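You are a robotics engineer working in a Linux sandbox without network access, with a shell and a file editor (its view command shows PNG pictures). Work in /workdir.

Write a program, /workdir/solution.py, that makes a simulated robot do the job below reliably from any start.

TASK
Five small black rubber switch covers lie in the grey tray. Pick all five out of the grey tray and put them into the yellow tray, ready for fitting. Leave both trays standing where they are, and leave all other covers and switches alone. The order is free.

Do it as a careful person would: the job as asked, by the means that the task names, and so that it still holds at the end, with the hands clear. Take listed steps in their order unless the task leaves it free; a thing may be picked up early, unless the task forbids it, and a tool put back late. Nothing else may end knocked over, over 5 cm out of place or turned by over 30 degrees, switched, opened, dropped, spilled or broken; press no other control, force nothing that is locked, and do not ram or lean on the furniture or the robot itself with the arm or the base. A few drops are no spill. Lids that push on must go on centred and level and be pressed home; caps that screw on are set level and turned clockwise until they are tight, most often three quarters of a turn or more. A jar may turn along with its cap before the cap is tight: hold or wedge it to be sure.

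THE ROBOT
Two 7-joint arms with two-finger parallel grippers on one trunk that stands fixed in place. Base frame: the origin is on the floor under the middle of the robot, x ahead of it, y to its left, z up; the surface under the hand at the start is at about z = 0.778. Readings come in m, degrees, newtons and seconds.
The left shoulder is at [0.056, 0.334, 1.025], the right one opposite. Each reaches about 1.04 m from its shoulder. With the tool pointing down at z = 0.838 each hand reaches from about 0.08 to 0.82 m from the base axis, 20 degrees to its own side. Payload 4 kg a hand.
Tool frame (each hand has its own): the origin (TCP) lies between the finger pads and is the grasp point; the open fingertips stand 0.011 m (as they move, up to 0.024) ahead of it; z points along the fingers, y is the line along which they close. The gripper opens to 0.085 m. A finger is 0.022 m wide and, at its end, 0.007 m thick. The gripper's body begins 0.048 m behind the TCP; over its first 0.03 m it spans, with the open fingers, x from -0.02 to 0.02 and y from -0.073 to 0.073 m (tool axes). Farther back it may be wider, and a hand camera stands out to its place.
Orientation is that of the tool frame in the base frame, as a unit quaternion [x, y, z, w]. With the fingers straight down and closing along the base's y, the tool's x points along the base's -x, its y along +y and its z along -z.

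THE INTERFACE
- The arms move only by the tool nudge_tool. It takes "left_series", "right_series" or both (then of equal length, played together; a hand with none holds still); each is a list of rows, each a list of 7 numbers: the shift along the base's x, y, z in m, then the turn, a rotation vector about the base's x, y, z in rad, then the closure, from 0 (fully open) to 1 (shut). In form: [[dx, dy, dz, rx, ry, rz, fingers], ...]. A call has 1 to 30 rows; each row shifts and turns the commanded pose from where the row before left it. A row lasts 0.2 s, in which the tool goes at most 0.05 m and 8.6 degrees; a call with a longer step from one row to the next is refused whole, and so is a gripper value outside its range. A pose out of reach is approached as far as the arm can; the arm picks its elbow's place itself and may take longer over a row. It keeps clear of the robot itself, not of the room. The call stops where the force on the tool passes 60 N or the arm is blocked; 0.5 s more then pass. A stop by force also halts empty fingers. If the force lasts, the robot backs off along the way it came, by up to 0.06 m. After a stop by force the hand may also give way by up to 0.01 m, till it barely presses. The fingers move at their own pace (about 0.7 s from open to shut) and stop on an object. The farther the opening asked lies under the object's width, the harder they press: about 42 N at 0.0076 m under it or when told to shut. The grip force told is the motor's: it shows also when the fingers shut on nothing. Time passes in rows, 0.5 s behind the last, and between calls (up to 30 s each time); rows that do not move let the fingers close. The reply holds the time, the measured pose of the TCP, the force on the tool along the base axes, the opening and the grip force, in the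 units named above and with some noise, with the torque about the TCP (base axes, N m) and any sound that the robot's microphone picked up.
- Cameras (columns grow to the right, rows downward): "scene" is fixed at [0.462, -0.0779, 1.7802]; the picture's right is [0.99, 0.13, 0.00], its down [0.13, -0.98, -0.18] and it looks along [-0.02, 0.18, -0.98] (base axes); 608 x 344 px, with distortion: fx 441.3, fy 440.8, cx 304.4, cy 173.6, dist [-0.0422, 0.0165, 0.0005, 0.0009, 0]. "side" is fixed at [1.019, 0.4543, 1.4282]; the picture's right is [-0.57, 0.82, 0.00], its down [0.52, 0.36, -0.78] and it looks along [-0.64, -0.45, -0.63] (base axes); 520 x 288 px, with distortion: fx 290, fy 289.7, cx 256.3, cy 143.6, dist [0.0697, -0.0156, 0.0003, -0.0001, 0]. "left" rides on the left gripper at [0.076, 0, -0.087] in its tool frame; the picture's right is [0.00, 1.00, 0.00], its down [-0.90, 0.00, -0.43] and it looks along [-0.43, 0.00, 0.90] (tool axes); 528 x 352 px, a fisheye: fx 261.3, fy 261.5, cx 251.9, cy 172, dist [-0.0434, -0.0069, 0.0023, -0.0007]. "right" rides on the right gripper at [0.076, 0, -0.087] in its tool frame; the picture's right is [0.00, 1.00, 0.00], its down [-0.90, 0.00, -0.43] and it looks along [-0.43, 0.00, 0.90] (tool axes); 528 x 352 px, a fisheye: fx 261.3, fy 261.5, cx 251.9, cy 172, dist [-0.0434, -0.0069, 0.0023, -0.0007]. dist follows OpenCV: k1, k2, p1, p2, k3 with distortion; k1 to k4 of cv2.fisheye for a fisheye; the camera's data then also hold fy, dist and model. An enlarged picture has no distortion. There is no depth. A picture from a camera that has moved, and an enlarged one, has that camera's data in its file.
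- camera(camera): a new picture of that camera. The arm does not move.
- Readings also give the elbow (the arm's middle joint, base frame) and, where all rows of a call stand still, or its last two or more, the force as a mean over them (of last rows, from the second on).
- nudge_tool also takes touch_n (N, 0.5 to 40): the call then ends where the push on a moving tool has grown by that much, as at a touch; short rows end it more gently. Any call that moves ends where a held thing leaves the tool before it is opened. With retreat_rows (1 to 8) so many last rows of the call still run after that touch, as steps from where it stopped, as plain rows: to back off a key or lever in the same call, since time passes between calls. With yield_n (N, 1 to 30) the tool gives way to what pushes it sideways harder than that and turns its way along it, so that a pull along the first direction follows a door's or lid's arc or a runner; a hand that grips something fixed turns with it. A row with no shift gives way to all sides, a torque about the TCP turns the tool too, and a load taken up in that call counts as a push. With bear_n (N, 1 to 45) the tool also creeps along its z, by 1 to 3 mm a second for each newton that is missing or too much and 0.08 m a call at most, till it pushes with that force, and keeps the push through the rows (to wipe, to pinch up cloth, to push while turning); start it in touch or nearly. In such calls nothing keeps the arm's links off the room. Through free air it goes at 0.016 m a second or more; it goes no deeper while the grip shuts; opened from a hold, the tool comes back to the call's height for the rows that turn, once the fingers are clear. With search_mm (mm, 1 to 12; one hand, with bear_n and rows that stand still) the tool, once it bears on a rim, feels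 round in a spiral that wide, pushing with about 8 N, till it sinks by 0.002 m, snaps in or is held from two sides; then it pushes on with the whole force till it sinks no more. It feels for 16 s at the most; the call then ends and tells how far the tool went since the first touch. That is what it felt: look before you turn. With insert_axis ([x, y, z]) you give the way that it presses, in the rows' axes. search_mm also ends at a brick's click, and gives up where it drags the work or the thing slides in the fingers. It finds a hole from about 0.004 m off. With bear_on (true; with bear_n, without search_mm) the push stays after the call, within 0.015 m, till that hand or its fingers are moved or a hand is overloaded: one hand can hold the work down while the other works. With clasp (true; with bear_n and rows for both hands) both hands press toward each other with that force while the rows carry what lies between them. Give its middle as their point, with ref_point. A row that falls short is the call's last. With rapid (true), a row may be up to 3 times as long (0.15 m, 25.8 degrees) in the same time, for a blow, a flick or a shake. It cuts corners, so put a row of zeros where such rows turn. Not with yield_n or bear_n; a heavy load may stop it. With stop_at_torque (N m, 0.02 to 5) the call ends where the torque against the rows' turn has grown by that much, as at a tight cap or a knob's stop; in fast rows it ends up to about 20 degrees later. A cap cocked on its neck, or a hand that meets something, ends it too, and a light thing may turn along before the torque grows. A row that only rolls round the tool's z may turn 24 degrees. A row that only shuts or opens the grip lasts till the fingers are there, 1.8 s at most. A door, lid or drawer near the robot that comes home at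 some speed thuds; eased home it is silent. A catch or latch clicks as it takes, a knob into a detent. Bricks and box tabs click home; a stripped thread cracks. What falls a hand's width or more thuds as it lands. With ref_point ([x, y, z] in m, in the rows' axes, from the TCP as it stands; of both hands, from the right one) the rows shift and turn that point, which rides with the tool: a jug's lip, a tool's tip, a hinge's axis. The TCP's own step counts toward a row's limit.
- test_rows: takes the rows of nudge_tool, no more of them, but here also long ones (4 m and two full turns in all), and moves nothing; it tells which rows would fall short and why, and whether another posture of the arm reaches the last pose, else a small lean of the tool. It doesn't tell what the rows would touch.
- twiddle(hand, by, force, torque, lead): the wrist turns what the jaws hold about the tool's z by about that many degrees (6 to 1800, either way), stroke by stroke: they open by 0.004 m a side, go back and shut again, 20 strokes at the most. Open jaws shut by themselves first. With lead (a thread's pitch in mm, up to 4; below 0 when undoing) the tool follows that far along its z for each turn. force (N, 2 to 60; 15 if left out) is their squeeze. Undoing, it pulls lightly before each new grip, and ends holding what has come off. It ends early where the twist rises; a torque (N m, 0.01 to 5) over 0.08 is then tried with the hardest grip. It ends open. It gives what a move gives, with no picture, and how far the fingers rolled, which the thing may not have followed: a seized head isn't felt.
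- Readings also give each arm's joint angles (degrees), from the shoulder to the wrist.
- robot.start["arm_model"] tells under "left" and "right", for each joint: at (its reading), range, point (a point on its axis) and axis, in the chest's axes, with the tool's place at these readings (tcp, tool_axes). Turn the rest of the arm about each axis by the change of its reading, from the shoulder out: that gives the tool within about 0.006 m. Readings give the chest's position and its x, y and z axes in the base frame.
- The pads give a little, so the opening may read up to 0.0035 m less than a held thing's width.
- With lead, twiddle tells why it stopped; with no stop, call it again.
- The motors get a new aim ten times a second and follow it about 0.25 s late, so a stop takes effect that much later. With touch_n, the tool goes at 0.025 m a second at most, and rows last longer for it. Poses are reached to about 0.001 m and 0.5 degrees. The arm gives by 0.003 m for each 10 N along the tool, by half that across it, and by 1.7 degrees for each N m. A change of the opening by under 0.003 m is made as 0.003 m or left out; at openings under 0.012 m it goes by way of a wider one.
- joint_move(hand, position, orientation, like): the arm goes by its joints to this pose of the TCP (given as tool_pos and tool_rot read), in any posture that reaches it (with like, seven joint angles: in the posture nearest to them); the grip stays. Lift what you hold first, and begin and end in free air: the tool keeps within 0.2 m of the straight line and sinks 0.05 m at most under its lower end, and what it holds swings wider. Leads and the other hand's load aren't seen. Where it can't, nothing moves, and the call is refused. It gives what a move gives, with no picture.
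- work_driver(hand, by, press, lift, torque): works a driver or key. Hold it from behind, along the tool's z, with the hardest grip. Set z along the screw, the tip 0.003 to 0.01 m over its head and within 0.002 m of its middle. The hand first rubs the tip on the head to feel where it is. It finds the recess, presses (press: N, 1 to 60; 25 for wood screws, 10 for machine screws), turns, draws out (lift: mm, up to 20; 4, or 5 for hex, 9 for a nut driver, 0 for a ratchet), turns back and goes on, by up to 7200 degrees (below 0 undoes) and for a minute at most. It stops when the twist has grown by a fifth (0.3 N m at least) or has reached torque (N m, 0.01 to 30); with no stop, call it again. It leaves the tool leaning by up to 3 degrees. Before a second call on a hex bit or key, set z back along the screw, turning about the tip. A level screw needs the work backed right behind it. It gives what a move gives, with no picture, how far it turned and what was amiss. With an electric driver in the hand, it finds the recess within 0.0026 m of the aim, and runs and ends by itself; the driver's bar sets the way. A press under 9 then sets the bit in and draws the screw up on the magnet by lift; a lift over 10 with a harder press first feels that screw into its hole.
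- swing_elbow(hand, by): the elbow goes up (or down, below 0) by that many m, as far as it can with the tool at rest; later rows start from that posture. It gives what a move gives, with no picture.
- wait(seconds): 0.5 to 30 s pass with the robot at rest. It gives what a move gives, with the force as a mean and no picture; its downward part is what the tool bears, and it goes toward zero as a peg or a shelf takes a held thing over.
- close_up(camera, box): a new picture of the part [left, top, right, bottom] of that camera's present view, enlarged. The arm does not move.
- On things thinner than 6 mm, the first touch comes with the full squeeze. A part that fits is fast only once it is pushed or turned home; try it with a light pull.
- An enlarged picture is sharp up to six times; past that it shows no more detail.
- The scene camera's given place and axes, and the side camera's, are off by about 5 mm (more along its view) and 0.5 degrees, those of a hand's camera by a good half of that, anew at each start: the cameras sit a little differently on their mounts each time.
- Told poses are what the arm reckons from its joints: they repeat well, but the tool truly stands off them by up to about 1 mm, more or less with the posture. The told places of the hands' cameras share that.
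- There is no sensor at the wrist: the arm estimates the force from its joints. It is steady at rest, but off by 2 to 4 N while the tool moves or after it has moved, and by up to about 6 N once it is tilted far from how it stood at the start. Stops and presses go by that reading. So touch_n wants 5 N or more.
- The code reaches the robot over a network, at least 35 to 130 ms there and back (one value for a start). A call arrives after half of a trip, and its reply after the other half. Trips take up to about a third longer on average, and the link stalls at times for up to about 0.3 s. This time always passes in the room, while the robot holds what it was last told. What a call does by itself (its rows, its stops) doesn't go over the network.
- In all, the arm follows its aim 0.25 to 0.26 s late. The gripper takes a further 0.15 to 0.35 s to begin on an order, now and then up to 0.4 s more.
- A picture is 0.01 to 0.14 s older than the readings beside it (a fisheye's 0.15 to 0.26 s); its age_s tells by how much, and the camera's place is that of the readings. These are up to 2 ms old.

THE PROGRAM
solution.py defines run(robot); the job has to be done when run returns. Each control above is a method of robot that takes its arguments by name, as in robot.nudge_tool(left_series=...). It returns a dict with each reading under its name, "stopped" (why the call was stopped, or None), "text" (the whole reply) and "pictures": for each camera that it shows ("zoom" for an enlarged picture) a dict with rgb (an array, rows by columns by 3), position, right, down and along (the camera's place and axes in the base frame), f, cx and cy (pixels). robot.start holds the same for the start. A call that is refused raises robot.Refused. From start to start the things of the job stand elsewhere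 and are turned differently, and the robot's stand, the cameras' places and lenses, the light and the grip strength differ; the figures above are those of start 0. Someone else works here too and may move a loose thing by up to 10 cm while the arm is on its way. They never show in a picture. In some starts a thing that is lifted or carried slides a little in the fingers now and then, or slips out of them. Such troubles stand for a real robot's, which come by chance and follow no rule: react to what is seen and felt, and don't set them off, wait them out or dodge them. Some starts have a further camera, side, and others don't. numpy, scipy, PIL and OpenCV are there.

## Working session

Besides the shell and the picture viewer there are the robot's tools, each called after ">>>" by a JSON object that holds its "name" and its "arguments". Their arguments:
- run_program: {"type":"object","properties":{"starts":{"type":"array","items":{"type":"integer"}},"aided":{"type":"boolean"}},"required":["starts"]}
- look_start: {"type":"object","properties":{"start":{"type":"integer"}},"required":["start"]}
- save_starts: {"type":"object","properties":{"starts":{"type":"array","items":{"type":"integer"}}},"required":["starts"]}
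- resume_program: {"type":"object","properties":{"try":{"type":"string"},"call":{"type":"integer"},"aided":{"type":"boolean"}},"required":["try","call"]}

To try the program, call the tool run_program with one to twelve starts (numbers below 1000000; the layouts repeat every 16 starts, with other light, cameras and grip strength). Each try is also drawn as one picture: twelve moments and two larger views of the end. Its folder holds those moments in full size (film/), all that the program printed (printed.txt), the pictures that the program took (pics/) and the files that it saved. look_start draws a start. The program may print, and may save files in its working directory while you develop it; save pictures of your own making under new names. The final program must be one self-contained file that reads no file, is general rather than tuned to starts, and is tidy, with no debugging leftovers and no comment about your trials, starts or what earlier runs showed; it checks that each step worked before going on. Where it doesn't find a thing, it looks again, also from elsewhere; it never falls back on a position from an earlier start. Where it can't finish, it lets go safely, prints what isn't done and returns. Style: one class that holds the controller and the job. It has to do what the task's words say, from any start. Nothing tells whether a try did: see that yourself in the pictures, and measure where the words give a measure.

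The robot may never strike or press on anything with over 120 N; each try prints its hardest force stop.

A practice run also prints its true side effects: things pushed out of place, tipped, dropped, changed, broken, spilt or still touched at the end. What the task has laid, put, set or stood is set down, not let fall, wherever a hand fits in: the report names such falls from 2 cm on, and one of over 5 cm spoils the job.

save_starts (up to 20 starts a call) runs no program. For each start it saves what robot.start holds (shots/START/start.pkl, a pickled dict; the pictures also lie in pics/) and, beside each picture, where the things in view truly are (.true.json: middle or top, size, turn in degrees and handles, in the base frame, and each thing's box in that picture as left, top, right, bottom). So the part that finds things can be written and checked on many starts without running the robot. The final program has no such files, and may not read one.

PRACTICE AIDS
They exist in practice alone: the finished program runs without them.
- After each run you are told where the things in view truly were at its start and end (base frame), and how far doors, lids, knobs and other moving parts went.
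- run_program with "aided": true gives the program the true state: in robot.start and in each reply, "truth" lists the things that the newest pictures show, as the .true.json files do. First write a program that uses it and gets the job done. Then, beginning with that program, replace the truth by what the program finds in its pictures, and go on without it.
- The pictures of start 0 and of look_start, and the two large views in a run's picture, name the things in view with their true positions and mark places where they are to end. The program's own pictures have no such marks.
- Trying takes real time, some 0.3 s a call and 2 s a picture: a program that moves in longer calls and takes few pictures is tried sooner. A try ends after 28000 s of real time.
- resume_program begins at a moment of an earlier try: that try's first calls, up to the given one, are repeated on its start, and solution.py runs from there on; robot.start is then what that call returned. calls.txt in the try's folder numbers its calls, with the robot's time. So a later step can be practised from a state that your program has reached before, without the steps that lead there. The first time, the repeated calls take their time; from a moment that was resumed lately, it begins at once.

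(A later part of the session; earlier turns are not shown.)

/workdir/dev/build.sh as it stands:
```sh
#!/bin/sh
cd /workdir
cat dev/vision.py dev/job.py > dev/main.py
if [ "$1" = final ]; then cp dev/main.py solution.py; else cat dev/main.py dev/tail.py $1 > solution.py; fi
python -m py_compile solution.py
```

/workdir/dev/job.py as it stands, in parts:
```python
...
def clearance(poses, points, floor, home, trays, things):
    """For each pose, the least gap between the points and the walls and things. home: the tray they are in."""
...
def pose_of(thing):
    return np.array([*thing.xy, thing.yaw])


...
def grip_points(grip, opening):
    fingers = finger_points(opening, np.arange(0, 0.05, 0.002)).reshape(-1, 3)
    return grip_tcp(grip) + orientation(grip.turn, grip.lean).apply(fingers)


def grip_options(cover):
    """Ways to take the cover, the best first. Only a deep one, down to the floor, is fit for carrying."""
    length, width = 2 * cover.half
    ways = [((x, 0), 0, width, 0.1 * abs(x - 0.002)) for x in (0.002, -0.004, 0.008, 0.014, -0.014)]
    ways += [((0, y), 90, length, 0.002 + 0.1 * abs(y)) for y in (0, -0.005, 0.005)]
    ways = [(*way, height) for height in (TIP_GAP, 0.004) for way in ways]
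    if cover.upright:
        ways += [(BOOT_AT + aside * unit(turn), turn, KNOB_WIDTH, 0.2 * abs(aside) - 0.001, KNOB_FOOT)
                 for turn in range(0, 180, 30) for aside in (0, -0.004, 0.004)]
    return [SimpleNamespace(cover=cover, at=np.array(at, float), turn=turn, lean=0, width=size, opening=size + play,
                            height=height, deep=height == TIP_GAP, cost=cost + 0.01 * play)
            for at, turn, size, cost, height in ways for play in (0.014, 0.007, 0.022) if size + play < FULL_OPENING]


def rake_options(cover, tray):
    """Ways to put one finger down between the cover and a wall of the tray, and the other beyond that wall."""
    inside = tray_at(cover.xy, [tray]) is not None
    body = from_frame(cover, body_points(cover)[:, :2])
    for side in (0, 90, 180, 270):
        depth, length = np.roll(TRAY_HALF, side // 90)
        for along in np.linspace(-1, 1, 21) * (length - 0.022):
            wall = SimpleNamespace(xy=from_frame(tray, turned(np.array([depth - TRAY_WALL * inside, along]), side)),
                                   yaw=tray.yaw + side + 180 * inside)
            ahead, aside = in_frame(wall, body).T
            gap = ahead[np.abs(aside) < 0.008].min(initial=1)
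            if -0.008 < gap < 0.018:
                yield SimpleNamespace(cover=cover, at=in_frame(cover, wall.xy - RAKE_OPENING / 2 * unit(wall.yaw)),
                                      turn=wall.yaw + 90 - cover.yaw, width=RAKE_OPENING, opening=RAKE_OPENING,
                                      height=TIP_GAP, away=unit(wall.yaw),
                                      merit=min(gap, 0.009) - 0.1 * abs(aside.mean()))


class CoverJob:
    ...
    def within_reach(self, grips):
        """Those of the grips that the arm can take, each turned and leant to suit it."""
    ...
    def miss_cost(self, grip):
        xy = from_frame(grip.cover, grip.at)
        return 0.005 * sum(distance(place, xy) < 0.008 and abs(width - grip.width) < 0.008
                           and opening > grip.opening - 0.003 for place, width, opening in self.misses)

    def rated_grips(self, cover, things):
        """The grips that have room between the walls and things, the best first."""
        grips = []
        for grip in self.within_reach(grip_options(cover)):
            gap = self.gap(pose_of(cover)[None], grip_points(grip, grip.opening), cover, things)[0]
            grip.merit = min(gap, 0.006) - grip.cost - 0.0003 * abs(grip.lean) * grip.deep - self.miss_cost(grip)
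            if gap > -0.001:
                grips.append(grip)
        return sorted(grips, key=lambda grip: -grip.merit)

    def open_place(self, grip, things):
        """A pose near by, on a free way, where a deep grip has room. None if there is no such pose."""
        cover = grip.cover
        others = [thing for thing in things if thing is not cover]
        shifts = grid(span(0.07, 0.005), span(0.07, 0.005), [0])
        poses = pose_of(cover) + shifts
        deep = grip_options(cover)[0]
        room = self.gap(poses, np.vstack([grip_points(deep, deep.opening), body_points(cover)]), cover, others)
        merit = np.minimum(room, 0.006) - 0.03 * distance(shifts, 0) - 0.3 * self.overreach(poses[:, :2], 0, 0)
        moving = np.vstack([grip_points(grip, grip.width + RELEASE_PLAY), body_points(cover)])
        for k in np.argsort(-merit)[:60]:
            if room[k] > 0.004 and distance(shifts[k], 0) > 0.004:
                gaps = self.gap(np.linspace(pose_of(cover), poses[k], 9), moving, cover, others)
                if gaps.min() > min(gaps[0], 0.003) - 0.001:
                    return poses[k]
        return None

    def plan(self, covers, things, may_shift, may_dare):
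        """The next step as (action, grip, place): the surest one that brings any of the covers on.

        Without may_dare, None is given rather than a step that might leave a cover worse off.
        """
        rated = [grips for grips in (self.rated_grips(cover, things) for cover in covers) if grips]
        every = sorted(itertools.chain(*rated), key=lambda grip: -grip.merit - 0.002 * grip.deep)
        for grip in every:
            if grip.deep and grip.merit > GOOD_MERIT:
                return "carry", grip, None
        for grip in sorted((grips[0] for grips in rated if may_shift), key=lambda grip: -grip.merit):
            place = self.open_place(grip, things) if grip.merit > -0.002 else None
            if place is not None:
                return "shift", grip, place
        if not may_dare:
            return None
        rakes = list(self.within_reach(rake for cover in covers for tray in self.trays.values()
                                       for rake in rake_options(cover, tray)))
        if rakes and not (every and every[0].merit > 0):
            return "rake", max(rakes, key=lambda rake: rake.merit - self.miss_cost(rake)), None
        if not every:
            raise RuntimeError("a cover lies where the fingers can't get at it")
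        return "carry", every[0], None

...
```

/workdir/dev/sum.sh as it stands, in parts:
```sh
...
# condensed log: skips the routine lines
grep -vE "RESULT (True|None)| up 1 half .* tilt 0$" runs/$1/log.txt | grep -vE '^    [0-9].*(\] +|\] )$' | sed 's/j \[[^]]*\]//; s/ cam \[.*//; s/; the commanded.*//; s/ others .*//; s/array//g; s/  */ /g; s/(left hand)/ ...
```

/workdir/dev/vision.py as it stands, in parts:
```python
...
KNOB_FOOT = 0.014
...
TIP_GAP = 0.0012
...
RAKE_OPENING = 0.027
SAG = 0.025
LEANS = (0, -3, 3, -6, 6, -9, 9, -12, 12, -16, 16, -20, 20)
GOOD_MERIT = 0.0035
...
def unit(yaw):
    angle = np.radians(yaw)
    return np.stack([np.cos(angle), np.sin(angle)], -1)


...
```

>>> {"name": "resume_program", "arguments": {"try": "012_start22", "call": 212, "aided": true}}

```text
start 22: the program ran to its end; ended at 839 s after 273 calls; force stops 0; side effects: counting tray was pushed out of place; picture: runs/018_start22/film.png
truly, at the start (base frame, m): new rubber cover middle [0.656, 0.032, 0.79], turned -133.0 degrees; yellow rework tray middle [0.443, -0.016, 0.8], turned 126.0 degrees; new rubber cover middle [0.671, 0.085, 0.79], turned -135.0 degrees; new rubber cover middle [0.612, 0.02, 0.79], turned -133.0 degrees; new rubber cover middle [0.707, 0.048, 0.79], turned -135.0 degrees; new rubber cover middle [0.649, -0.022, 0.79], turned -135.0 degrees; green OK tray middle [0.647, -0.173, 0.802], turned -135.0 degrees; parts scale tare button middle [0.561, -0.385, 0.799], slid to -0.0 (shut 0.0, open 0.002); grey counting tray middle [0.665, 0.042, 0.8], turned -135.0 degrees; tester's air valve middle [0.815, -0.256, 0.968], turned to 90.0 degrees (shut 0.0, open 90.0); cover's boot middle [0.717, 0.058, 0.8],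 slid to 0.0 (shut 0.0, open 0.004)
truly, at the end (base frame, m): new rubber cover middle [0.478, -0.023, 0.792], turned -144.0 degrees; yellow rework tray middle [0.447, -0.023, 0.8], turned 126.0 degrees; new rubber cover middle [0.449, -0.072, 0.79], turned -144.0 degrees; new rubber cover middle [0.424, -0.039, 0.79], turned -144.0 degrees; new rubber cover middle [0.446, 0.027, 0.79], turned -142.0 degrees; new rubber cover middle [0.394, 0.001, 0.792], turned 46.0 degrees; parts scale tare button middle [0.561, -0.385, 0.799], slid to -0.0 (shut 0.0, open 0.002); parts scale middle [0.661, -0.407, 0.789], turned -135.0 degrees
truly, parts that move: parts scale tare button slides from 0 (shut) to 2 (open) mm: -0 at the start, -0 to -0 on the way, -0 at the end; tester's air valve turns from 0 (shut) to 90 (open) degrees: 90 at the start, 90 to 90 on the way, 90 at the end; cover's boot slides from 0 (shut) to 4 (open) mm: 0 at the start, 0 to 4.2 on the way, 0 at the end; count reset button slides from 0 (shut) to 4 (open) mm: -0 at the start, -0 to -0 on the way, -0 at the end; start button slides from 0 (shut) to 4 (open) mm: -0 at the start, -0 to -0 on the way, -0 at the end
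Done: all 5 covers lie in the yellow tray.
calls 273 time 838.7 leads 0 misses 9 doubts 0
```

```bash
cd /workdir; for r in 016_start20 018_start22; do echo == $r; grep -E "plan (rake|shift|carry)|inspect grey|up 0 half|tilt [1-9]|RESULT False" runs/$r/log.txt | sed 's/ cam .*//; s/grip at//; s/  */ /g; s/half \[0.025 0.011\]//' | cut -c1-135; done
```

```text
== 016_start20
11 inspect grey [0.6335 0.0093] 45.2 score 0.49
 [-0.0604 -0.0483] 181 up 0  sc 0.78 err [ 0.1 -2.6] dyaw 1 tilt 152
13 plan carry [0.002 0. ] turn 180 lean 0 w 0.022 op 0.036 h 0.0012 merit 0.0059 cover [ 0.4535 -0.1581] 318 up 1 -> None
29 inspect grey [0.634 0.0083] 45.4 score 0.72
 [-0.0592 -0.0452] 179 up 0  sc 0.78 err [-0.5 -0.6] dyaw -0 tilt 152
29 plan rake [-0.0003 0.0411] turn 0 lean 0 w 0.027 op 0.027 h 0.0012 merit 0.0090 cover [ 0.6245 -0.0656] 225 up 0 -> None
34 inspect grey [0.634 0.009] 45.4 score 0.75
 [-0.0575 -0.0391] -6 up 0  sc 0.51 err [-1.6 1.6] dyaw 170 tilt 121
34 plan rake [ 0.0042 -0.0312] turn 546 lean 0 w 0.027 op 0.027 h 0.0012 merit 0.0062 cover [ 0.6214 -0.0594] 39 up 0 -> None
39 inspect grey [0.634 0.0088] 45.4 score 0.75
 [-0.0574 -0.0369] 184 up 0  sc 0.53 err [-3.1 3. ] dyaw 1 tilt 121
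39 plan rake [-0.0108 0.0345] turn 355 lean 0 w 0.027 op 0.027 h 0.0012 merit 0.0077 cover [ 0.6199 -0.058 ] 230 up 0 -> None
44 inspect grey [0.634 0.0088] 45.5 score 0.75
 [-0.0578 -0.0385] 175 up 0  sc 0.54 err [-2. 1.5] dyaw -8 tilt 121
44 plan rake [-0.0352 0.0291] turn 364 lean 0 w 0.027 op 0.027 h 0.0012 merit 0.0057 cover [ 0.621 -0.0595] 221 up 0 -> None
49 inspect grey [0.6342 0.009 ] 45.4 score 0.74
 [-0.0576 -0.0388] 176 up 0  sc 0.55 err [-1.6 1.7] dyaw -8 tilt 121
49 plan rake [-0.0033 0.0315] turn 364 lean 0 w 0.027 op 0.027 h 0.0012 merit 0.0067 cover [ 0.6214 -0.0593] 221 up 0 -> None
54 inspect grey [0.634 0.0088] 45.2 score 0.75
 [-0.0577 -0.037 ] 184 up 0  sc 0.50 err [-3.4 2.7] dyaw 1 tilt 121
54 plan rake [ 0.0363 -0.0209] turn 265 lean 0 w 0.027 op 0.027 h 0.0012 merit 0.0072 cover [ 0.6196 -0.0583] 230 up 0 -> None
66 inspect grey [0.6337 0.0085] 45.2 score 0.75
 [-0.0575 -0.0399] 177 up 0  sc 0.54 err [-1.5 1.6] dyaw -8 tilt 121
66 plan rake [-0.0336 0.0292] turn 362 lean 0 w 0.027 op 0.027 h 0.0012 merit 0.0043 cover [ 0.6215 -0.0604] 223 up 0 -> None
78 inspect grey [0.6302 0.0077] 44.6 score 0.74
 [-0.0573 -0.0427] 25 up 0 half [0.0266 0.0148] sc 0.00 err [ 2.3 -2.9] dyaw 179 tilt 121
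78 plan rake [-0.0291 -0.0381] turn 155 lean 0 w 0.027 op 0.027 h 0.0012 merit 0.0079 cover [ 0.6193 -0.0629] 69 up 0 -> None
83 inspect grey [0.6302 0.0075] 44.4 score 0.74
 [-0.0573 -0.0428] 24 up 0 half [0.0266 0.0147] sc 0.00 err [ 2.2 -3.2] dyaw 179 tilt 121
83 plan rake [-0.04 -0.0333] turn 156 lean 0 w 0.027 op 0.027 h 0.0012 merit 0.0067 cover [ 0.6192 -0.0632] 69 up 0 -> None
88 inspect grey [0.6307 0.0077] 44.6 score 0.74
 [-0.057 -0.0436] 24 up 0 half [0.0266 0.0159] sc 0.00 err [ 3.7 -3.3] dyaw 179 tilt 121
88 plan rake [-0.0056 -0.0471] turn 156 lean 0 w 0.027 op 0.027 h 0.0012 merit 0.0076 cover [ 0.6207 -0.0633] 69 up 0 -> None
93 inspect grey [0.6305 0.008 ] 44.5 score 0.76
 [-0.0572 -0.0434] 25 up 0 half [0.0264 0.0154] sc 0.00 err [ 3.1 -3.1] dyaw 179 tilt 121
93 plan rake [ 0.012 -0.0354] turn 515 lean 0 w 0.027 op 0.027 h 0.0012 merit 0.0039 cover [ 0.6201 -0.0631] 69 up 0 -> None
105 inspect grey [0.6222 0.014 ] 45.2 score 0.74
 [-0.0575 -0.0404] 221 up 0  sc 0.58 err [ 1.4 -1.3] dyaw 0 tilt 121
105 plan rake [0.0051 0.0356] turn 318 lean 0 w 0.027 op 0.027 h 0.0012 merit 0.0070 cover [ 0.6104 -0.0553] 266 up 0 -> None
117 inspect grey [0.6185 0.0167] 45.7 score 0.75
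 [-0.0566 -0.0367] 240 up 0  sc 0.57 err [ 2.2 -0.4] dyaw 2 tilt 121
117 plan shift [-0.014 0. ] turn 0 lean 0 w 0.022 op 0.029 h 0.0040 merit 0.0006 cover [ 0.6052 -0.0494] 286 up 0 -> [ 0.6052 -0.0194 2
127 inspect grey [0.6202 0.0177] 46.5 score 0.74
 [-0.0359 -0.017 ] 236 up 0  sc 0.56 err [0.9 0. ] dyaw -0 tilt 121
127 plan carry [0.002 0. ] turn 0 lean 0 w 0.022 op 0.036 h 0.0012 merit 0.0059 cover [ 0.6079 -0.02 ] 283 up 0 -> None
 [ 0.0197 -0.0268] 90 up 0  sc 0.63 err [0.3 0. ] dyaw -3 tilt 121
143 inspect grey [0.62 0.0175] 46.5 score 0.73
 [ 0.019 -0.0278] 274 up 0  sc 0.62 err [ 0.8 -1.1] dyaw -179 tilt 121
== 018_start22
11 inspect grey [0.6828 0.0418] 46.2 score 0.79
 [-0.0469 -0.0405] 13 up 0  sc 0.65 err [-1.5 2.9] dyaw 178 tilt 156
 [-0.055 0.0335] -0 up 0 half [0.027 0.0235] sc 0.00 err [-2.5 5.3] dyaw -180 tilt 38
 [0.0456 0.0275] -82 up 0  sc 0.61 err [ 2.1 -2.1] dyaw -1 tilt 121
13 plan carry [0.002 0. ] turn 0 lean 0 w 0.022 op 0.036 h 0.0012 merit 0.0038 cover [ 0.4452 -0.0666] 216 up 1 -> None
 [0.048 0.0317] -83 up 0  sc 0.65 err [-3.1 -3.6] dyaw -2 tilt 121
29 inspect grey [0.683 0.0418] 46.2 score 0.78
 [-0.051 -0.0413] 194 up 0  sc 0.66 err [-3.5 -0.6] dyaw -2 tilt 156
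 [-0.055 0.0335] -0 up 0 half [0.027 0.0235] sc 0.00 err [-2.3 5.3] dyaw -180 tilt 38
29 plan rake [ 0.0397 -0.025 ] turn 256 lean 0 w 0.027 op 0.027 h 0.0012 merit 0.0075 cover [ 0.6775 -0.0236] 240 up 0 -> None
41 inspect grey [0.6905 0.047 ] 45.4 score 0.78
 [-0.043 -0.0456] 176 up 0  sc 0.73 err [0.8 0.4] dyaw -5 tilt 161
 [-0.055 0.0335] -0 up 0 half [0.027 0.0235] sc 0.00 err [-2. 3.4] dyaw -177 tilt 43
41 plan rake [ 0.0529 -0.0037] turn 274 lean 0 w 0.027 op 0.027 h 0.0012 merit 0.0082 cover [ 0.6927 -0.0156] 221 up 0 -> None
53 inspect grey [0.6963 0.0542] 45.7 score 0.76
 [-0.0405 -0.0449] 177 up 0  sc 0.74 err [-0.9 0.9] dyaw -4 tilt 161
 [-0.055 0.0335] 0 up 0 half [0.027 0.0235] sc 0.00 err [-2.1 3.3] dyaw -177 tilt 44
53 plan rake [ 0.0553 -0.0036] turn 273 lean 0 w 0.027 op 0.027 h 0.0012 merit 0.0083 cover [ 0.7001 -0.0061] 222 up 0 -> None
65 inspect grey [0.701 0.0602] 46.4 score 0.74
 [-0.0393 -0.045 ] 174 up 0  sc 0.76 err [-0.5 0.7] dyaw -4 tilt 161
 [-0.0555 0.033 ] 0 up 0 half [0.0265 0.024 ] sc 0.00 err [-2.2 1.8] dyaw -179 tilt 46
65 plan rake [ 0.0566 -0.0013] turn 275 lean 0 w 0.027 op 0.027 h 0.0012 merit 0.0083 cover [0.7065 0.0007] 221 up 0 -> None
77 inspect grey [0.7047 0.0658] 46.9 score 0.78
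 [-0.0381 -0.0454] 174 up 0  sc 0.76 err [-0.1 0.9] dyaw -4 tilt 161
 [-0.0555 0.0285] 0 up 0 half [0.0265 0.0185] sc 0.00 err [ 1. -1.3] dyaw -179 tilt 48
77 plan shift [ 0. -0.005] turn 270 lean -6 w 0.050 op 0.057 h 0.0051 merit -0.0015 cover [0.7119 0.0069] 221 up 0 -> [ 0.7069 0.0519 2
85 inspect grey [0.71 0.0665] 45.2 score 0.78
 [-0.0419 -0.0444] 179 up 0  sc 0.72 err [-0. 1.5] dyaw -3 tilt 161
 [-0.059 0.0464] -5 up 0  sc 0.66 err [-3.5 0.4] dyaw 178 tilt 119
85 plan shift [-0.014 0. ] turn 270 lean 0 w 0.010 op 0.032 h 0.0140 merit 0.0068 cover [0.658 0.0398] 228 up 1 -> [ 0.693 0.0648 228. 
96 inspect grey [0.7095 0.0668] 45.2 score 0.78
 [-0.0582 0.0435] 179 up 0  sc 0.78 err [-1.4 -0.9] dyaw 1 tilt 119
 [-0.0418 -0.0445] 179 up 0  sc 0.73 err [-0.4 1.8] dyaw -3 tilt 161
96 plan carry [-0.004 0. ] turn 0 lean 0 w 0.022 op 0.036 h 0.0012 merit 0.0053 cover [0.692 0.0654] 228 up 1 -> None
 [0.0466 0.0281] 92 up 0  sc 0.62 err [ 0.5 -2.5] dyaw 173 tilt 121
112 inspect grey [0.7097 0.0673] 45.2 score 0.68
 [-0.0582 0.0437] 178 up 0  sc 0.78 err [-1.3 -1.3] dyaw 0 tilt 120
 [-0.0417 -0.0441] 178 up 0  sc 0.72 err [-0.4 2.6] dyaw -4 tilt 161
112 plan rake [ 0.054 -0.0044] turn 271 lean 0 w 0.027 op 0.027 h 0.0012 merit 0.0084 cover [0.7116 0.0066] 223 up 0 -> None
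124 inspect grey [0.7147 0.0718] 45.4 score 0.77
 [-0.0582 0.0438] 178 up 0  sc 0.80 err [-1.3 -1.9] dyaw 2 tilt 121
 [-0.0388 -0.0447] 177 up 0  sc 0.74 err [0.2 0.8] dyaw -4 tilt 161
124 plan rake [-0.0321 -0.0278] turn 361 lean 0 w 0.027 op 0.027 h 0.0012 merit 0.0057 cover [0.6427 0.0611] 224 up 0 -> None
136 inspect grey [0.711 0.0698] 46.1 score 0.78
 [-0.0384 -0.0448] 178 up 0  sc 0.73 err [0.6 1. ] dyaw -3 tilt 161
 [-0.0571 0.0408] 152 up 0  sc 0.61 err [-1. 0.] dyaw 0 tilt 121
136 plan shift [ 0. -0.005] turn 270 lean -6 w 0.050 op 0.057 h 0.0051 merit -0.0016 cover [0.7166 0.011 ] 224 up 0 -> [ 0.7066 0.046 2
144 inspect grey [0.7152 0.0728] 45.2 score 0.77
 [-0.0443 -0.0456] 174 up 0  sc 0.76 err [-0.6 1.1] dyaw -4 tilt 160
 [-0.0572 0.0416] 152 up 0  sc 0.64 err [-1.6 -0.5] dyaw 0 tilt 121
144 plan rake [0.0286 0.0278] turn 297 lean 0 w 0.027 op 0.027 h 0.0012 merit 0.0079 cover [0.6454 0.0615] 197 up 0 -> None
156 inspect grey [0.7147 0.0743] 44.4 score 0.78
 [-0.0441 -0.0458] 175 up 0  sc 0.77 err [0.2 1.6] dyaw -4 tilt 160
 [-0.0453 0.0402] 128 up 0  sc 0.52 err [-2.8 2.3] dyaw -1 tilt 100
156 plan shift [-0.014 0. ] turn 0 lean 0 w 0.022 op 0.029 h 0.0040 merit 0.0001 cover [0.6542 0.0713] 172 up 0 -> [ 0.6792 0.0613 172.
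166 inspect grey [0.7142 0.0743] 44.2 score 0.78
 [-0.0441 -0.0459] 175 up 0  sc 0.76 err [0.6 0.6] dyaw -4 tilt 160
 [-0.0333 0.0134] 126 up 0  sc 0.60 err [-1. 0.6] dyaw -0 tilt 121
166 plan carry [0.002 0. ] turn 0 lean 0 w 0.022 op 0.036 h 0.0012 merit 0.0059 cover [0.681 0.0606] 170 up 0 -> None
175 set_down RESULT False
180 set_down RESULT False
185 set_down RESULT False
190 deliver RESULT False
 [0.0463 0.028 ] 92 up 0  sc 0.61 err [ 1.1 -2.2] dyaw 173 tilt 121
195 inspect grey [0.7142 0.0743] 44.2 score 0.78
 [-0.0441 -0.0461] 175 up 0  sc 0.76 err [-0.3 1.5] dyaw -4 tilt 160
 [-0.0235 0.0122] 296 up 0  sc 0.51 err [-0.1 -0.4] dyaw 170 tilt 121
195 plan carry [0.002 0. ] turn 180 lean 0 w 0.022 op 0.036 h 0.0012 merit 0.0059 cover [0.6889 0.0666] 340 up 0 -> None
 [0.0465 0.028 ] 92 up 0  sc 0.61 err [ 1.4 -2.2] dyaw 173 tilt 121
 [-0.0177 -0.0256] -91 up 0  sc 0.58 err [-1.4 2. ] dyaw 179 tilt 121
211 inspect grey [0.7147 0.0755] 44.0 score 0.79
 [-0.0471 -0.0462] 177 up 0  sc 0.71 err [-2. -1.5] dyaw -2 tilt 161
211 plan rake [ 0.0487 -0.0057] turn 273 lean 0 w 0.027 op 0.027 h 0.0012 merit 0.0082 cover [0.713 0.0095] 221 up 0 -> None
223 inspect grey [0.7232 0.0863] 45.0 score 0.76
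 [-0.0472 -0.046 ] 178 up 0  sc 0.74 err [-1.6 -0.6] dyaw -2 tilt 161
223 plan rake [ 0.0486 -0.0058] turn 272 lean -3 w 0.027 op 0.027 h 0.0018 merit 0.0082 cover [0.7224 0.0204] 222 up 0 -> None
235 inspect grey [0.7242 0.0853] 45.0 score 0.77
 [-0.0321 -0.0461] 175 up 0  sc 0.77 err [0.1 0. ] dyaw -5 tilt 161
235 plan shift [ 0. -0.005] turn 270 lean -6 w 0.050 op 0.057 h 0.0051 merit -0.0003 cover [0.7341 0.03 ] 220 up 0 -> [ 0.7091 0.055 22
243 inspect grey [0.7245 0.0815] 45.2 score 0.74
 [-0.0331 -0.0449] 178 up 0  sc 0.72 err [-1. 1.4] dyaw -4 tilt 157
243 plan shift [ 0. -0.005] turn 270 lean -6 w 0.050 op 0.057 h 0.0051 merit 0.0009 cover [0.733 0.0264] 223 up 0 -> [ 0.708 0.0464 223
253 inspect grey [0.7247 0.0818] 45.4 score 0.75
 [-0.0389 -0.0143] 178 up 0  sc 0.73 err [-2.4 -1. ] dyaw -1 tilt 161
253 plan carry [0.002 0. ] turn 0 lean 0 w 0.022 op 0.036 h 0.0012 merit 0.0059 cover [0.7076 0.044 ] 223 up 0 -> None
 [ 0.0412 -0.0274] 95 up 0  sc 0.75 err [-3.2 0.6] dyaw 3 tilt 161
 [0.0462 0.0282] 92 up 0  sc 0.60 err [ 1.1 -2.4] dyaw 173 tilt 121
 [-0.0177 -0.0252] -91 up 0  sc 0.58 err [-2. 2.] dyaw 180 tilt 121
269 inspect grey [0.725 0.0813] 45.2 score 0.76
 [ 0.0412 -0.0275] 94 up 0  sc 0.78 err [-2.4 0.8] dyaw 3 tilt 161
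 [0.0458 0.0272] -82 up 0  sc 0.61 err [ 2.9 -2.1] dyaw -1 tilt 121
 [-0.0179 -0.0252] -90 up 0  sc 0.59 err [-1.1 1.9] dyaw -180 tilt 121
```

```bash
cd /workdir; f() { awk -v a=$2 -v b=$3 '$1>=a && $1<=b' runs/$1/log.txt | grep -E " (rake|take|shift|set_down|deliver) [0-9]" | sed 's/j \[[^]]*\]//; s/the force on the tool changed by/T/; s/(left hand)//; s/; the comm.*//' | cut -c1-140; }; f 016_start20 30 53; echo; f 018_start22 42 52;  f 018_start22 78 83; f 018_start22 170 178; f 018_start22 212 234
```

```text
    30 rake 636.7 [0.6504, -0.0917, 0.8633] F [0.0, -1.4, 0.2] w 0.0273  
    31 rake 638.5 [0.6511, -0.0921, 0.8408] F [-0.5, -1.0, 2.7] w 0.0273  ['stopped in row 6 (right hand): T as much as was asked; the ']
    35 rake 643.7 [0.6412, -0.0781, 0.8624] F [-0.6, 0.7, 3.0] w 0.0273  
    36 rake 645.4 [0.642, -0.0783, 0.8476] F [-0.5, -0.3, 2.0] w 0.0273  ['stopped in row 6 (right hand): T as much as was asked; the ']
    40 rake 650.4 [0.65, -0.0695, 0.8629] F [0.9, -0.9, 1.2] w 0.0267  
    41 rake 652.0 [0.6498, -0.0692, 0.8484] F [2.1, -1.3, 3.2] w 0.0267  ['stopped in row 5 (right hand): T as much as was asked; the ']
    45 rake 657.1 [0.6634, -0.055, 0.8628] F [-0.3, -1.7, 1.0] w 0.0267  
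    46 rake 658.8 [0.6648, -0.0561, 0.8476] F [1.0, 0.6, 0.3] w 0.0267  ['stopped in row 6 (right hand): T as much as was asked; the ']
    50 rake 663.8 [0.6414, -0.079, 0.8622] F [0.3, 0.5, 1.3] w 0.0273  
    51 rake 665.4 [0.6419, -0.0781, 0.8477] F [0.5, -1.4, 2.8] w 0.0273  ['stopped in row 5 (right hand): T as much as was asked; the ']

    42 rake 430.6 [0.6537, -0.0451, 0.8626] F [0.0, 0.9, 1.1] w 0.0273  
    43 rake 432.8 [0.653, -0.0442, 0.8335] F [0.1, 0.8, 1.7] w 0.0273  
    44 rake 434.1 [0.6502, -0.0483, 0.8341] F [-0.1, 1.6, 0.5] w 0.0273  
    45 rake 437.1 [0.6494, -0.0484, 0.8072] F [-0.5, 0.8, 0.6] w 0.0273  
    46 rake 438.7 [0.6541, -0.0441, 0.8077] F [-1.4, 0.7, -0.4] w 0.0273  
    47 rake 439.8 [0.6541, -0.0441, 0.8073] F [-1.6, 1.0, 1.0] w 0.0273  
    48 rake 441.2 [0.6577, -0.0406, 0.8075] F [-2.2, -1.2, 3.2] w 0.0267  
    49 rake 442.3 [0.6584, -0.0394, 0.8074] F [-0.5, -0.2, 4.2] w 0.0273  
    50 rake 443.7 [0.6628, -0.0358, 0.8074] F [-1.0, -0.2, 3.0] w 0.0267  
    78 take 488.4 [0.7074, 0.0126, 0.8607] F [0.4, 1.9, 0.5] w 0.0573  
    79 take 491.5 [0.7079, 0.0127, 0.8085] F [-1.6, 1.7, 1.3] w 0.0573  
    80 take 493.8 [0.7086, 0.011, 0.8204] F [-2.4, 1.1, 13.2] w 0.0264  ['heard: click']
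    81 shift 494.9 [0.7081, 0.0113, 0.8247] F [-3.7, 1.7, 6.6] w 0.022  ['stopped in row 3 : T as much as was asked; the c']
    82 shift 497.1 [0.7088, 0.0113, 0.825] F [0.1, 1.5, 2.2] w 0.0573  
    170 deliver 651.1 [0.679, 0.0612, 0.8561] F [-0.3, 1.5, -1.0] w 0.0099  
    171 deliver 652.5 [0.6794, 0.0606, 0.8811] F [-0.3, 2.0, 0.4] w 0.0099  
    172 deliver 655.2 [0.4523, -0.0172, 0.8811] F [-0.7, 1.1, -0.7] w 0.0084  
    174 deliver 657.9 [0.4739, -0.0187, 0.8592] F [-0.6, 1.4, 1.3] w 0.0084  
    175 set_down 659.5 [0.4739, -0.0187, 0.8466] F [-1.4, 0.7, 2.6] w 0.0077  ['stopped in row 5 : T as much as was asked; the c']
    176 deliver 661.1 [0.4737, -0.0188, 0.8804] F [-0.2, 0.3, -0.8] w 0.0077  
    177 deliver 662.5 [0.4432, -0.0047, 0.8812] F [0.3, 1.3, 1.1] w 0.0077  
    212 rake 729.0 [0.6753, -0.0157, 0.8628] F [-1.0, 1.8, 0.1] w 0.0267  
    213 rake 731.2 [0.6752, -0.0156, 0.8345] F [-0.8, 2.2, 1.1] w 0.0267  
    214 rake 732.6 [0.672, -0.0186, 0.8339] F [-0.4, 1.3, 0.7] w 0.0267  
    215 rake 735.3 [0.6725, -0.0189, 0.8065] F [-0.1, 1.5, 0.8] w 0.0267  
    216 rake 736.7 [0.6757, -0.0145, 0.807] F [-0.3, -0.1, 4.4] w 0.0267  
    217 rake 737.8 [0.6759, -0.0145, 0.8072] F [-0.7, 1.3, 4.5] w 0.0267  
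    218 rake 739.2 [0.6807, -0.0099, 0.8069] F [-2.0, 1.0, 2.6] w 0.0267  
    219 rake 740.4 [0.6805, -0.0113, 0.8071] F [-1.1, 2.6, 1.6] w 0.0267  
    220 rake 741.9 [0.685, -0.0068, 0.807] F [-0.7, 0.6, 1.2] w 0.0267  
    224 rake 748.0 [0.6848, -0.0046, 0.8634] F [-0.5, 1.9, 0.5] w 0.0267  
    225 rake 750.1 [0.6848, -0.004, 0.8348] F [-0.1, 0.2, -0.5] w 0.0267  
    226 rake 751.5 [0.681, -0.0084, 0.8344] F [0.4, 1.1, 1.5] w 0.0267  
    227 rake 754.2 [0.6808, -0.0086, 0.807] F [-0.4, -0.1, 0.9] w 0.0267  
    228 rake 755.8 [0.686, -0.0037, 0.8073] F [-2.3, 0.7, -0.3] w 0.0267  
    229 rake 757.0 [0.6846, -0.0033, 0.8075] F [-0.2, 1.2, 0.1] w 0.0267  
    230 rake 758.5 [0.69, 0.0, 0.8074] F [0.0, 2.2, 0.9] w 0.0267  
    231 rake 759.7 [0.6891, 0.0008, 0.8075] F [-0.6, 1.6, -0.4] w 0.0267  
    232 rake 761.2 [0.6926, 0.0046, 0.8072] F [-1.9, 0.6, 1.5] w 0.0267  
```

```bash
cd /workdir; cat dev/view.py; python dev/view.py 018_start22 41 53 211 223; 
```

```text
import sys,pickle; sys.path.insert(0,'dev')
from util import *
import vision as V
def view(items,cols=3,size=420,gamma=0.6):
    ims=[]
    for run,n in items:
        e=[e for e in pickle.load(open('runs/%s/log.pkl'%run,'rb')) if e['n']==n][0]
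        im=e['pic']['rgb']; s=size/im.shape[1]
        im=(255*(cv2.resize(im,None,fx=s,fy=s,interpolation=cv2.INTER_AREA)/255.)**gamma).astype(np.uint8)
        cv2.putText(im,'%s %d'%(run[4:],n),(3,12),0,0.45,(255,0,255),1); ims.append(im)
    tile(ims,cols,'dev/v.png')
if __name__=='__main__':
    run=None; it=[]
    for a in sys.argv[1:]:
        if a.isdigit(): it.append((run,int(a)))
        else: run=a
    view(it)
```

View /workdir/dev/v.png

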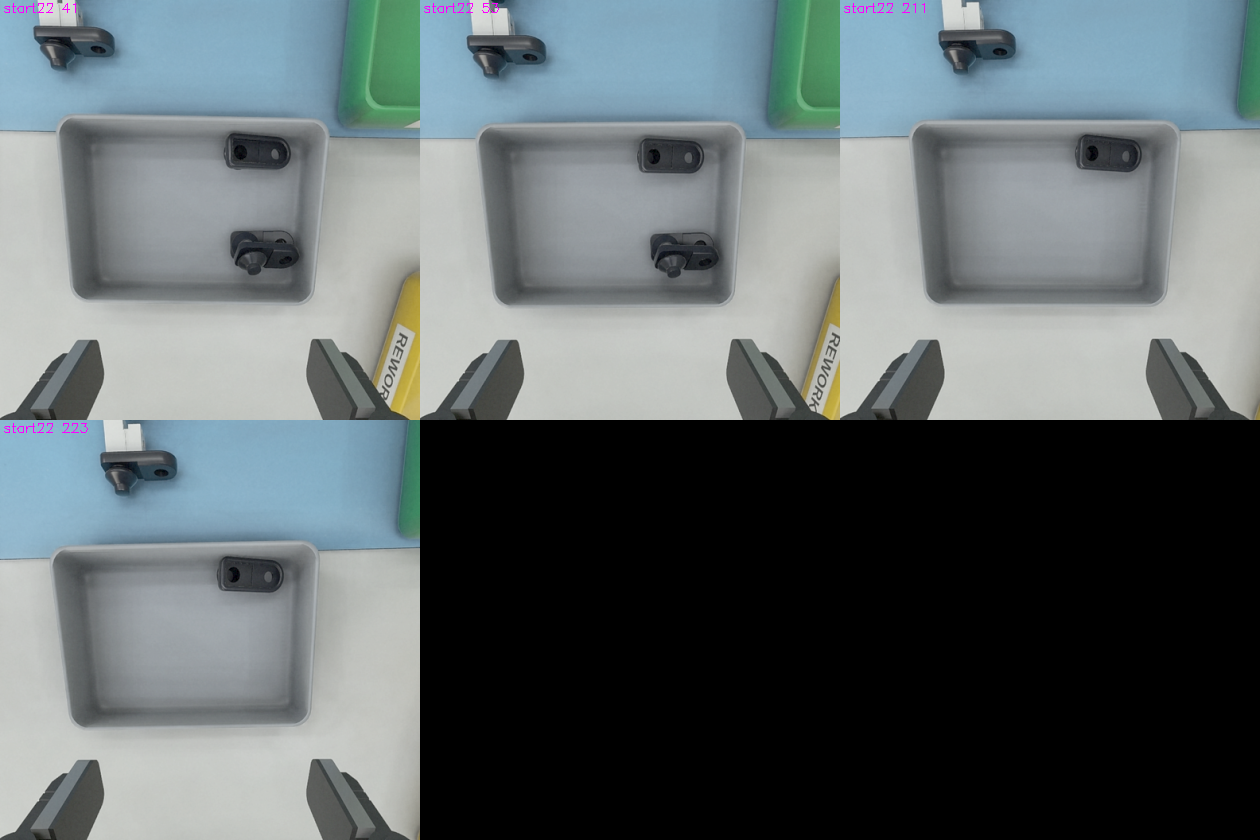

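```bash
cd /workdir; python - <<'EOF'
v=open('dev/vision.py').read()
v=v.replace("SAG = 0.025\n","SAG = 0.04\n")
open('dev/vision.py','w').write(v)
j=open('dev/job.py').read()
def rep(a,b):
    global j
    assert j.count(a)==1,(j.count(a),a)
    j=j.replace(a,b)
def between(a,b,new):
    global j
    i=j.index(a); k=j.index(b,i); j=j[:i]+new+j[k:]
rep("height=TIP_GAP, away=unit(wall.yaw),","height=0.0035, away=unit(wall.yaw),")
rep('''    ways = [(*way, height) for height in (TIP_GAP, 0.004) for way in ways]
''','''    ways = [(*way, cost + extra, height) for height, extra in ((TIP_GAP, 0), (0.004, 0.001)) for *way, cost in ways]
''')
rep('''            grip.merit = min(gap, 0.006) - grip.cost - 0.0003 * abs(grip.lean) * grip.deep - self.miss_cost(grip)
''','''            lean_cost = 0.0003 * abs(grip.lean) * (grip.height < KNOB_FOOT)
            grip.merit = min(gap, 0.006) - grip.cost - lean_cost - self.miss_cost(grip)
''')
rep('''    def open_place''','''    def rated_rakes(self, cover, things):
        others = [thing for thing in things if thing is not cover]
        for tray in self.trays.values():
            rest = [other for other in self.trays.values() if other is not tray]
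            for rake in self.within_reach(rake_options(cover, tray)):
                gap = clearance(pose_of(cover)[None], grip_points(rake, rake.opening), cover.floor, None, rest, others)
                rake.merit += min(gap[0] - 0.003, 0) - self.miss_cost(rake)
                yield rake

    def open_place''')
between("        rakes = list(self.within_reach","        if not every:",'''        rakes = [rake for cover in covers for rake in self.rated_rakes(cover, things)]
        if rakes and not (every and every[0].merit > 0):
            return "rake", max(rakes, key=lambda rake: rake.merit), None
''')
open('dev/job.py','w').write(j)
EOF
dev/build.sh
cat > dev/pl.sh <<'EOF'
#!/bin/sh
for r in "$@"; do echo == $r; grep -E "INJECT|plan (rake|shift|carry)|inspect grey|up 0 half|tilt [1-9]|RESULT False|strays_near" runs/$r/log.txt | awk '/inspect yellow/{y=1} {print}' | sed 's/ score .*//; s/grip at//; s/  */ /g; s/half \[0.025 0.011\]//; s/ cover \[.*up/ up/; s/ others .*//; s/array//g; s/ err .*tilt/ tilt/; s/ -> .*//' | cut -c1-125; done
EOF
chmod +x dev/pl.sh
```

```text
(no output)
```

>>> {"name": "resume_program", "arguments": {"try": "012_start22", "call": 212, "aided": true}}

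```text
start 22: the program ran to its end; ended at 659 s after 161 calls; force stops 0; side effects: none; picture: runs/019_start22/film.png
truly, at the start (base frame, m): new rubber cover middle [0.656, 0.032, 0.79], turned -133.0 degrees; yellow rework tray middle [0.443, -0.016, 0.8], turned 126.0 degrees; new rubber cover middle [0.671, 0.085, 0.79], turned -135.0 degrees; new rubber cover middle [0.612, 0.02, 0.79], turned -133.0 degrees; new rubber cover middle [0.707, 0.048, 0.79], turned -135.0 degrees; new rubber cover middle [0.649, -0.022, 0.79], turned -135.0 degrees; green OK tray middle [0.647, -0.173, 0.802], turned -135.0 degrees; parts scale tare button middle [0.561, -0.385, 0.799], slid to -0.0 (shut 0.0, open 0.002); grey counting tray middle [0.665, 0.042, 0.8], turned -135.0 degrees; tester's air valve middle [0.815, -0.256, 0.968], turned to 90.0 degrees (shut 0.0, open 90.0); cover's boot middle [0.717, 0.058, 0.8], slid to 0.0 (shut 0.0, open 0.004)
truly, at the end (base frame, m): new rubber cover middle [0.476, -0.017, 0.792], turned -143.0 degrees; yellow rework tray middle [0.442, -0.017, 0.8], turned 127.0 degrees; new rubber cover middle [0.445, -0.065, 0.79], turned -144.0 degrees; new rubber cover middle [0.421, -0.033, 0.79], turned -143.0 degrees; new rubber cover middle [0.446, 0.039, 0.79], turned -50.0 degrees; new rubber cover middle [0.389, 0.006, 0.792], turned 46.0 degrees; parts scale tare button middle [0.561, -0.385, 0.799], slid to -0.0 (shut 0.0, open 0.002); parts scale middle [0.661, -0.407, 0.789], turned -135.0 degrees
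truly, parts that move: parts scale tare button slides from 0 (shut) to 2 (open) mm: -0 at the start, -0 to -0 on the way, -0 at the end; tester's air valve turns from 0 (shut) to 90 (open) degrees: 90 at the start, 90 to 90 on the way, 90 at the end; cover's boot slides from 0 (shut) to 4 (open) mm: 0 at the start, 0 to 4.2 on the way, 0 at the end; start button slides from 0 (shut) to 4 (open) mm: -0 at the start, -0 to -0 on the way, -0 at the end
Done: all 5 covers lie in the yellow tray.
calls 161 time 658.7 leads 0 misses 4 doubts 2
```

```bash
cd /workdir; dev/pl.sh 019_start22; grep -n "first_doubt" -B3 runs/019_start22/log.txt | cut -c1-150
```

```text
== 019_start22
11 inspect grey [0.683 0.0418] 46.2
 [-0.0511 -0.0415] 193 up 0  sc 0.65 tilt 156
 [-0.055 0.0335] 0 up 0 half [0.027 0.0235] sc 0.00 tilt 38
 [0.0455 0.0274] -82 up 0  sc 0.63 tilt 121
13 plan carry [0.002 0. ] turn 0 lean 0 w 0.022 op 0.036 h 0.0012 merit 0.0038 up 1
 [0.0457 0.0274] -81 up 0  sc 0.63 tilt 121
29 inspect grey [0.6828 0.0418] 46.2
 [-0.0563 -0.0425] 194 up 0  sc 0.67 tilt 156
 [-0.0532 0.0241] 172 up 0  sc 0.52 tilt 0
29 plan shift [-0.004 0. ] turn 0 lean 0 w 0.022 op 0.029 h 0.0040 merit 0.0018 up 0
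31 take RESULT False
34 inspect grey [0.683 0.0418] 46.2
 [-0.0511 -0.0415] 193 up 0  sc 0.67 tilt 156
 [-0.0555 0.0252] -2 up 0 half [0.027 0.0181] sc 0.00 tilt 47
34 plan rake [-0.0025 0.0453] turn 541 lean 0 w 0.027 op 0.027 h 0.0035 merit 0.0089 up 0
49 inspect grey [0.6833 0.0418] 45.8
 [-0.0514 -0.0438] 188 up 0  sc 0.66 tilt 161
 [-0.0568 0.0391] -9 up 0  sc 0.60 tilt 134
 [-0.055 0.0122] -1 up 0 half [0.0262 0.0112] sc 0.00 tilt 0
49 plan rake [0.0079 0.033 ] turn 548 lean 0 w 0.027 op 0.027 h 0.0035 merit 0.0067 up 0
61 inspect grey [0.6815 0.0428] 45.6
 [-0.0457 -0.043 ] 8 up 0  sc 0.66 tilt 161
 [-0.0559 0.0223] 161 up 0  sc 0.51 tilt 126
61 plan shift [-0.016 0.0035] turn 300 lean 0 w 0.010 op 0.032 h 0.0140 merit 0.0048 up 1
63 still_there RESULT False
63 take RESULT False
66 inspect grey [0.6815 0.0427] 45.5
 [-0.0456 -0.0429] 7 up 0  sc 0.66 tilt 161
 [-0.0561 0.0225] 161 up 0  sc 0.52 tilt 126
66 plan shift [-0.014 0. ] turn 300 lean 0 w 0.010 op 0.032 h 0.0140 merit 0.0049 up 1
68 first_doubt RESULT False
77 inspect grey [0.6805 0.0422] 45.4
 [-0.0455 -0.043 ] 7 up 0  sc 0.66 tilt 161
 [-0.052 0.0222] 171 up 0  sc 0.54 tilt 121
77 plan carry [0.002 0. ] turn 0 lean 0 w 0.022 op 0.036 h 0.0012 merit 0.0059 up 1
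 [0.0456 0.0275] -81 up 0  sc 0.64 tilt 121
93 inspect grey [0.6808 0.0417] 45.2
 [-0.0455 -0.0431] 7 up 0  sc 0.67 tilt 161
 [-0.0499 0.0216] 173 up 0  sc 0.54 tilt 121
93 plan shift [0.008 0. ] turn 0 lean 0 w 0.022 op 0.029 h 0.0040 merit 0.0018 up 0
103 inspect grey [0.6815 0.0417] 45.4
 [-0.0459 -0.043 ] 7 up 0  sc 0.66 tilt 161
 [-0.0475 0.0188] 174 up 0  sc 0.57 tilt 121
103 plan shift [0.002 0. ] turn 0 lean 0 w 0.022 op 0.036 h 0.0040 merit 0.0040 up 0
113 inspect grey [0.681 0.0422] 45.4
 [-0.0456 -0.0428] 7 up 0  sc 0.66 tilt 161
 [-0.0447 0.0136] 171 up 0  sc 0.59 tilt 121
113 plan carry [-0.004 0. ] turn 0 lean 0 w 0.022 op 0.036 h 0.0012 merit 0.0053 up 0
 [0.0463 0.0283] 92 up 0  sc 0.63 tilt 121
 [-0.0205 -0.0307] 93 up 0  sc 0.60 tilt 121
129 inspect grey [0.6805 0.0425] 45.0
 [-0.0459 -0.043 ] 6 up 0  sc 0.66 tilt 161
129 plan rake [-0.0487 0.0106] turn 443 lean 0 w 0.027 op 0.027 h 0.0035 merit 0.0085 up 0
141 inspect grey [0.686 0.0497] 46.9
 [-0.0376 -0.0425] 186 up 0  sc 0.71 tilt 161
141 plan carry [ 0. -0.005] turn 270 lean -3 w 0.050 op 0.057 h 0.0046 merit -0.0043 up 0
 [ 0.0408 -0.0368] 180 up 0  sc 0.76 tilt 161
 [0.0455 0.0274] -81 up 0  sc 0.64 tilt 121
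 [-0.0208 -0.0306] 93 up 0  sc 0.59 tilt 121
157 inspect grey [0.6865 0.0495] 47.0
 [ 0.0408 -0.0368] 180 up 0  sc 0.74 tilt 161
 [0.0457 0.0274] -81 up 0  sc 0.64 tilt 121
 [-0.0206 -0.0307] 94 up 0  sc 0.59 tilt 121
89-      [-0.0559  0.0223] 161 up 0 half [0.025 0.011] sc 0.51 err [-3.5  0.4] dyaw -1 tilt 126
90-61 plan shift grip at [-0.016   0.0035] turn 300 lean 0 w 0.010 op 0.032 h 0.0140 merit 0.0048 cover [ 0.6446 -0.0018] 209 up 1 -> [  0.7046   0.04
91-    62 take 470.7 [0.6602, 0.003, 0.8609] F [1.0, 0.6, 0.1] w 0.0316 j [25, 63, -13, 36, 12, 81, -1] 
92:63 first_doubt RESULT True
--
101-      [-0.0561  0.0225] 161 up 0 half [0.025 0.011] sc 0.52 err [-3.9  0.5] dyaw -1 tilt 126
102-66 plan shift grip at [-0.014  0.   ] turn 300 lean 0 w 0.010 op 0.032 h 0.0140 merit 0.0049 cover [ 0.6444 -0.0016] 209 up 1 -> [  0.6994   0.043
103-    67 take 476.4 [0.6574, 0.0052, 0.8608] F [0.3, 1.5, 0.7] w 0.0325 j [25, 63, -13, 38, 11, 81, -1] 
104:68 first_doubt RESULT False
```

```bash
cd /workdir; dev/build.sh dev/drop.py
```

```text
(no output)
```

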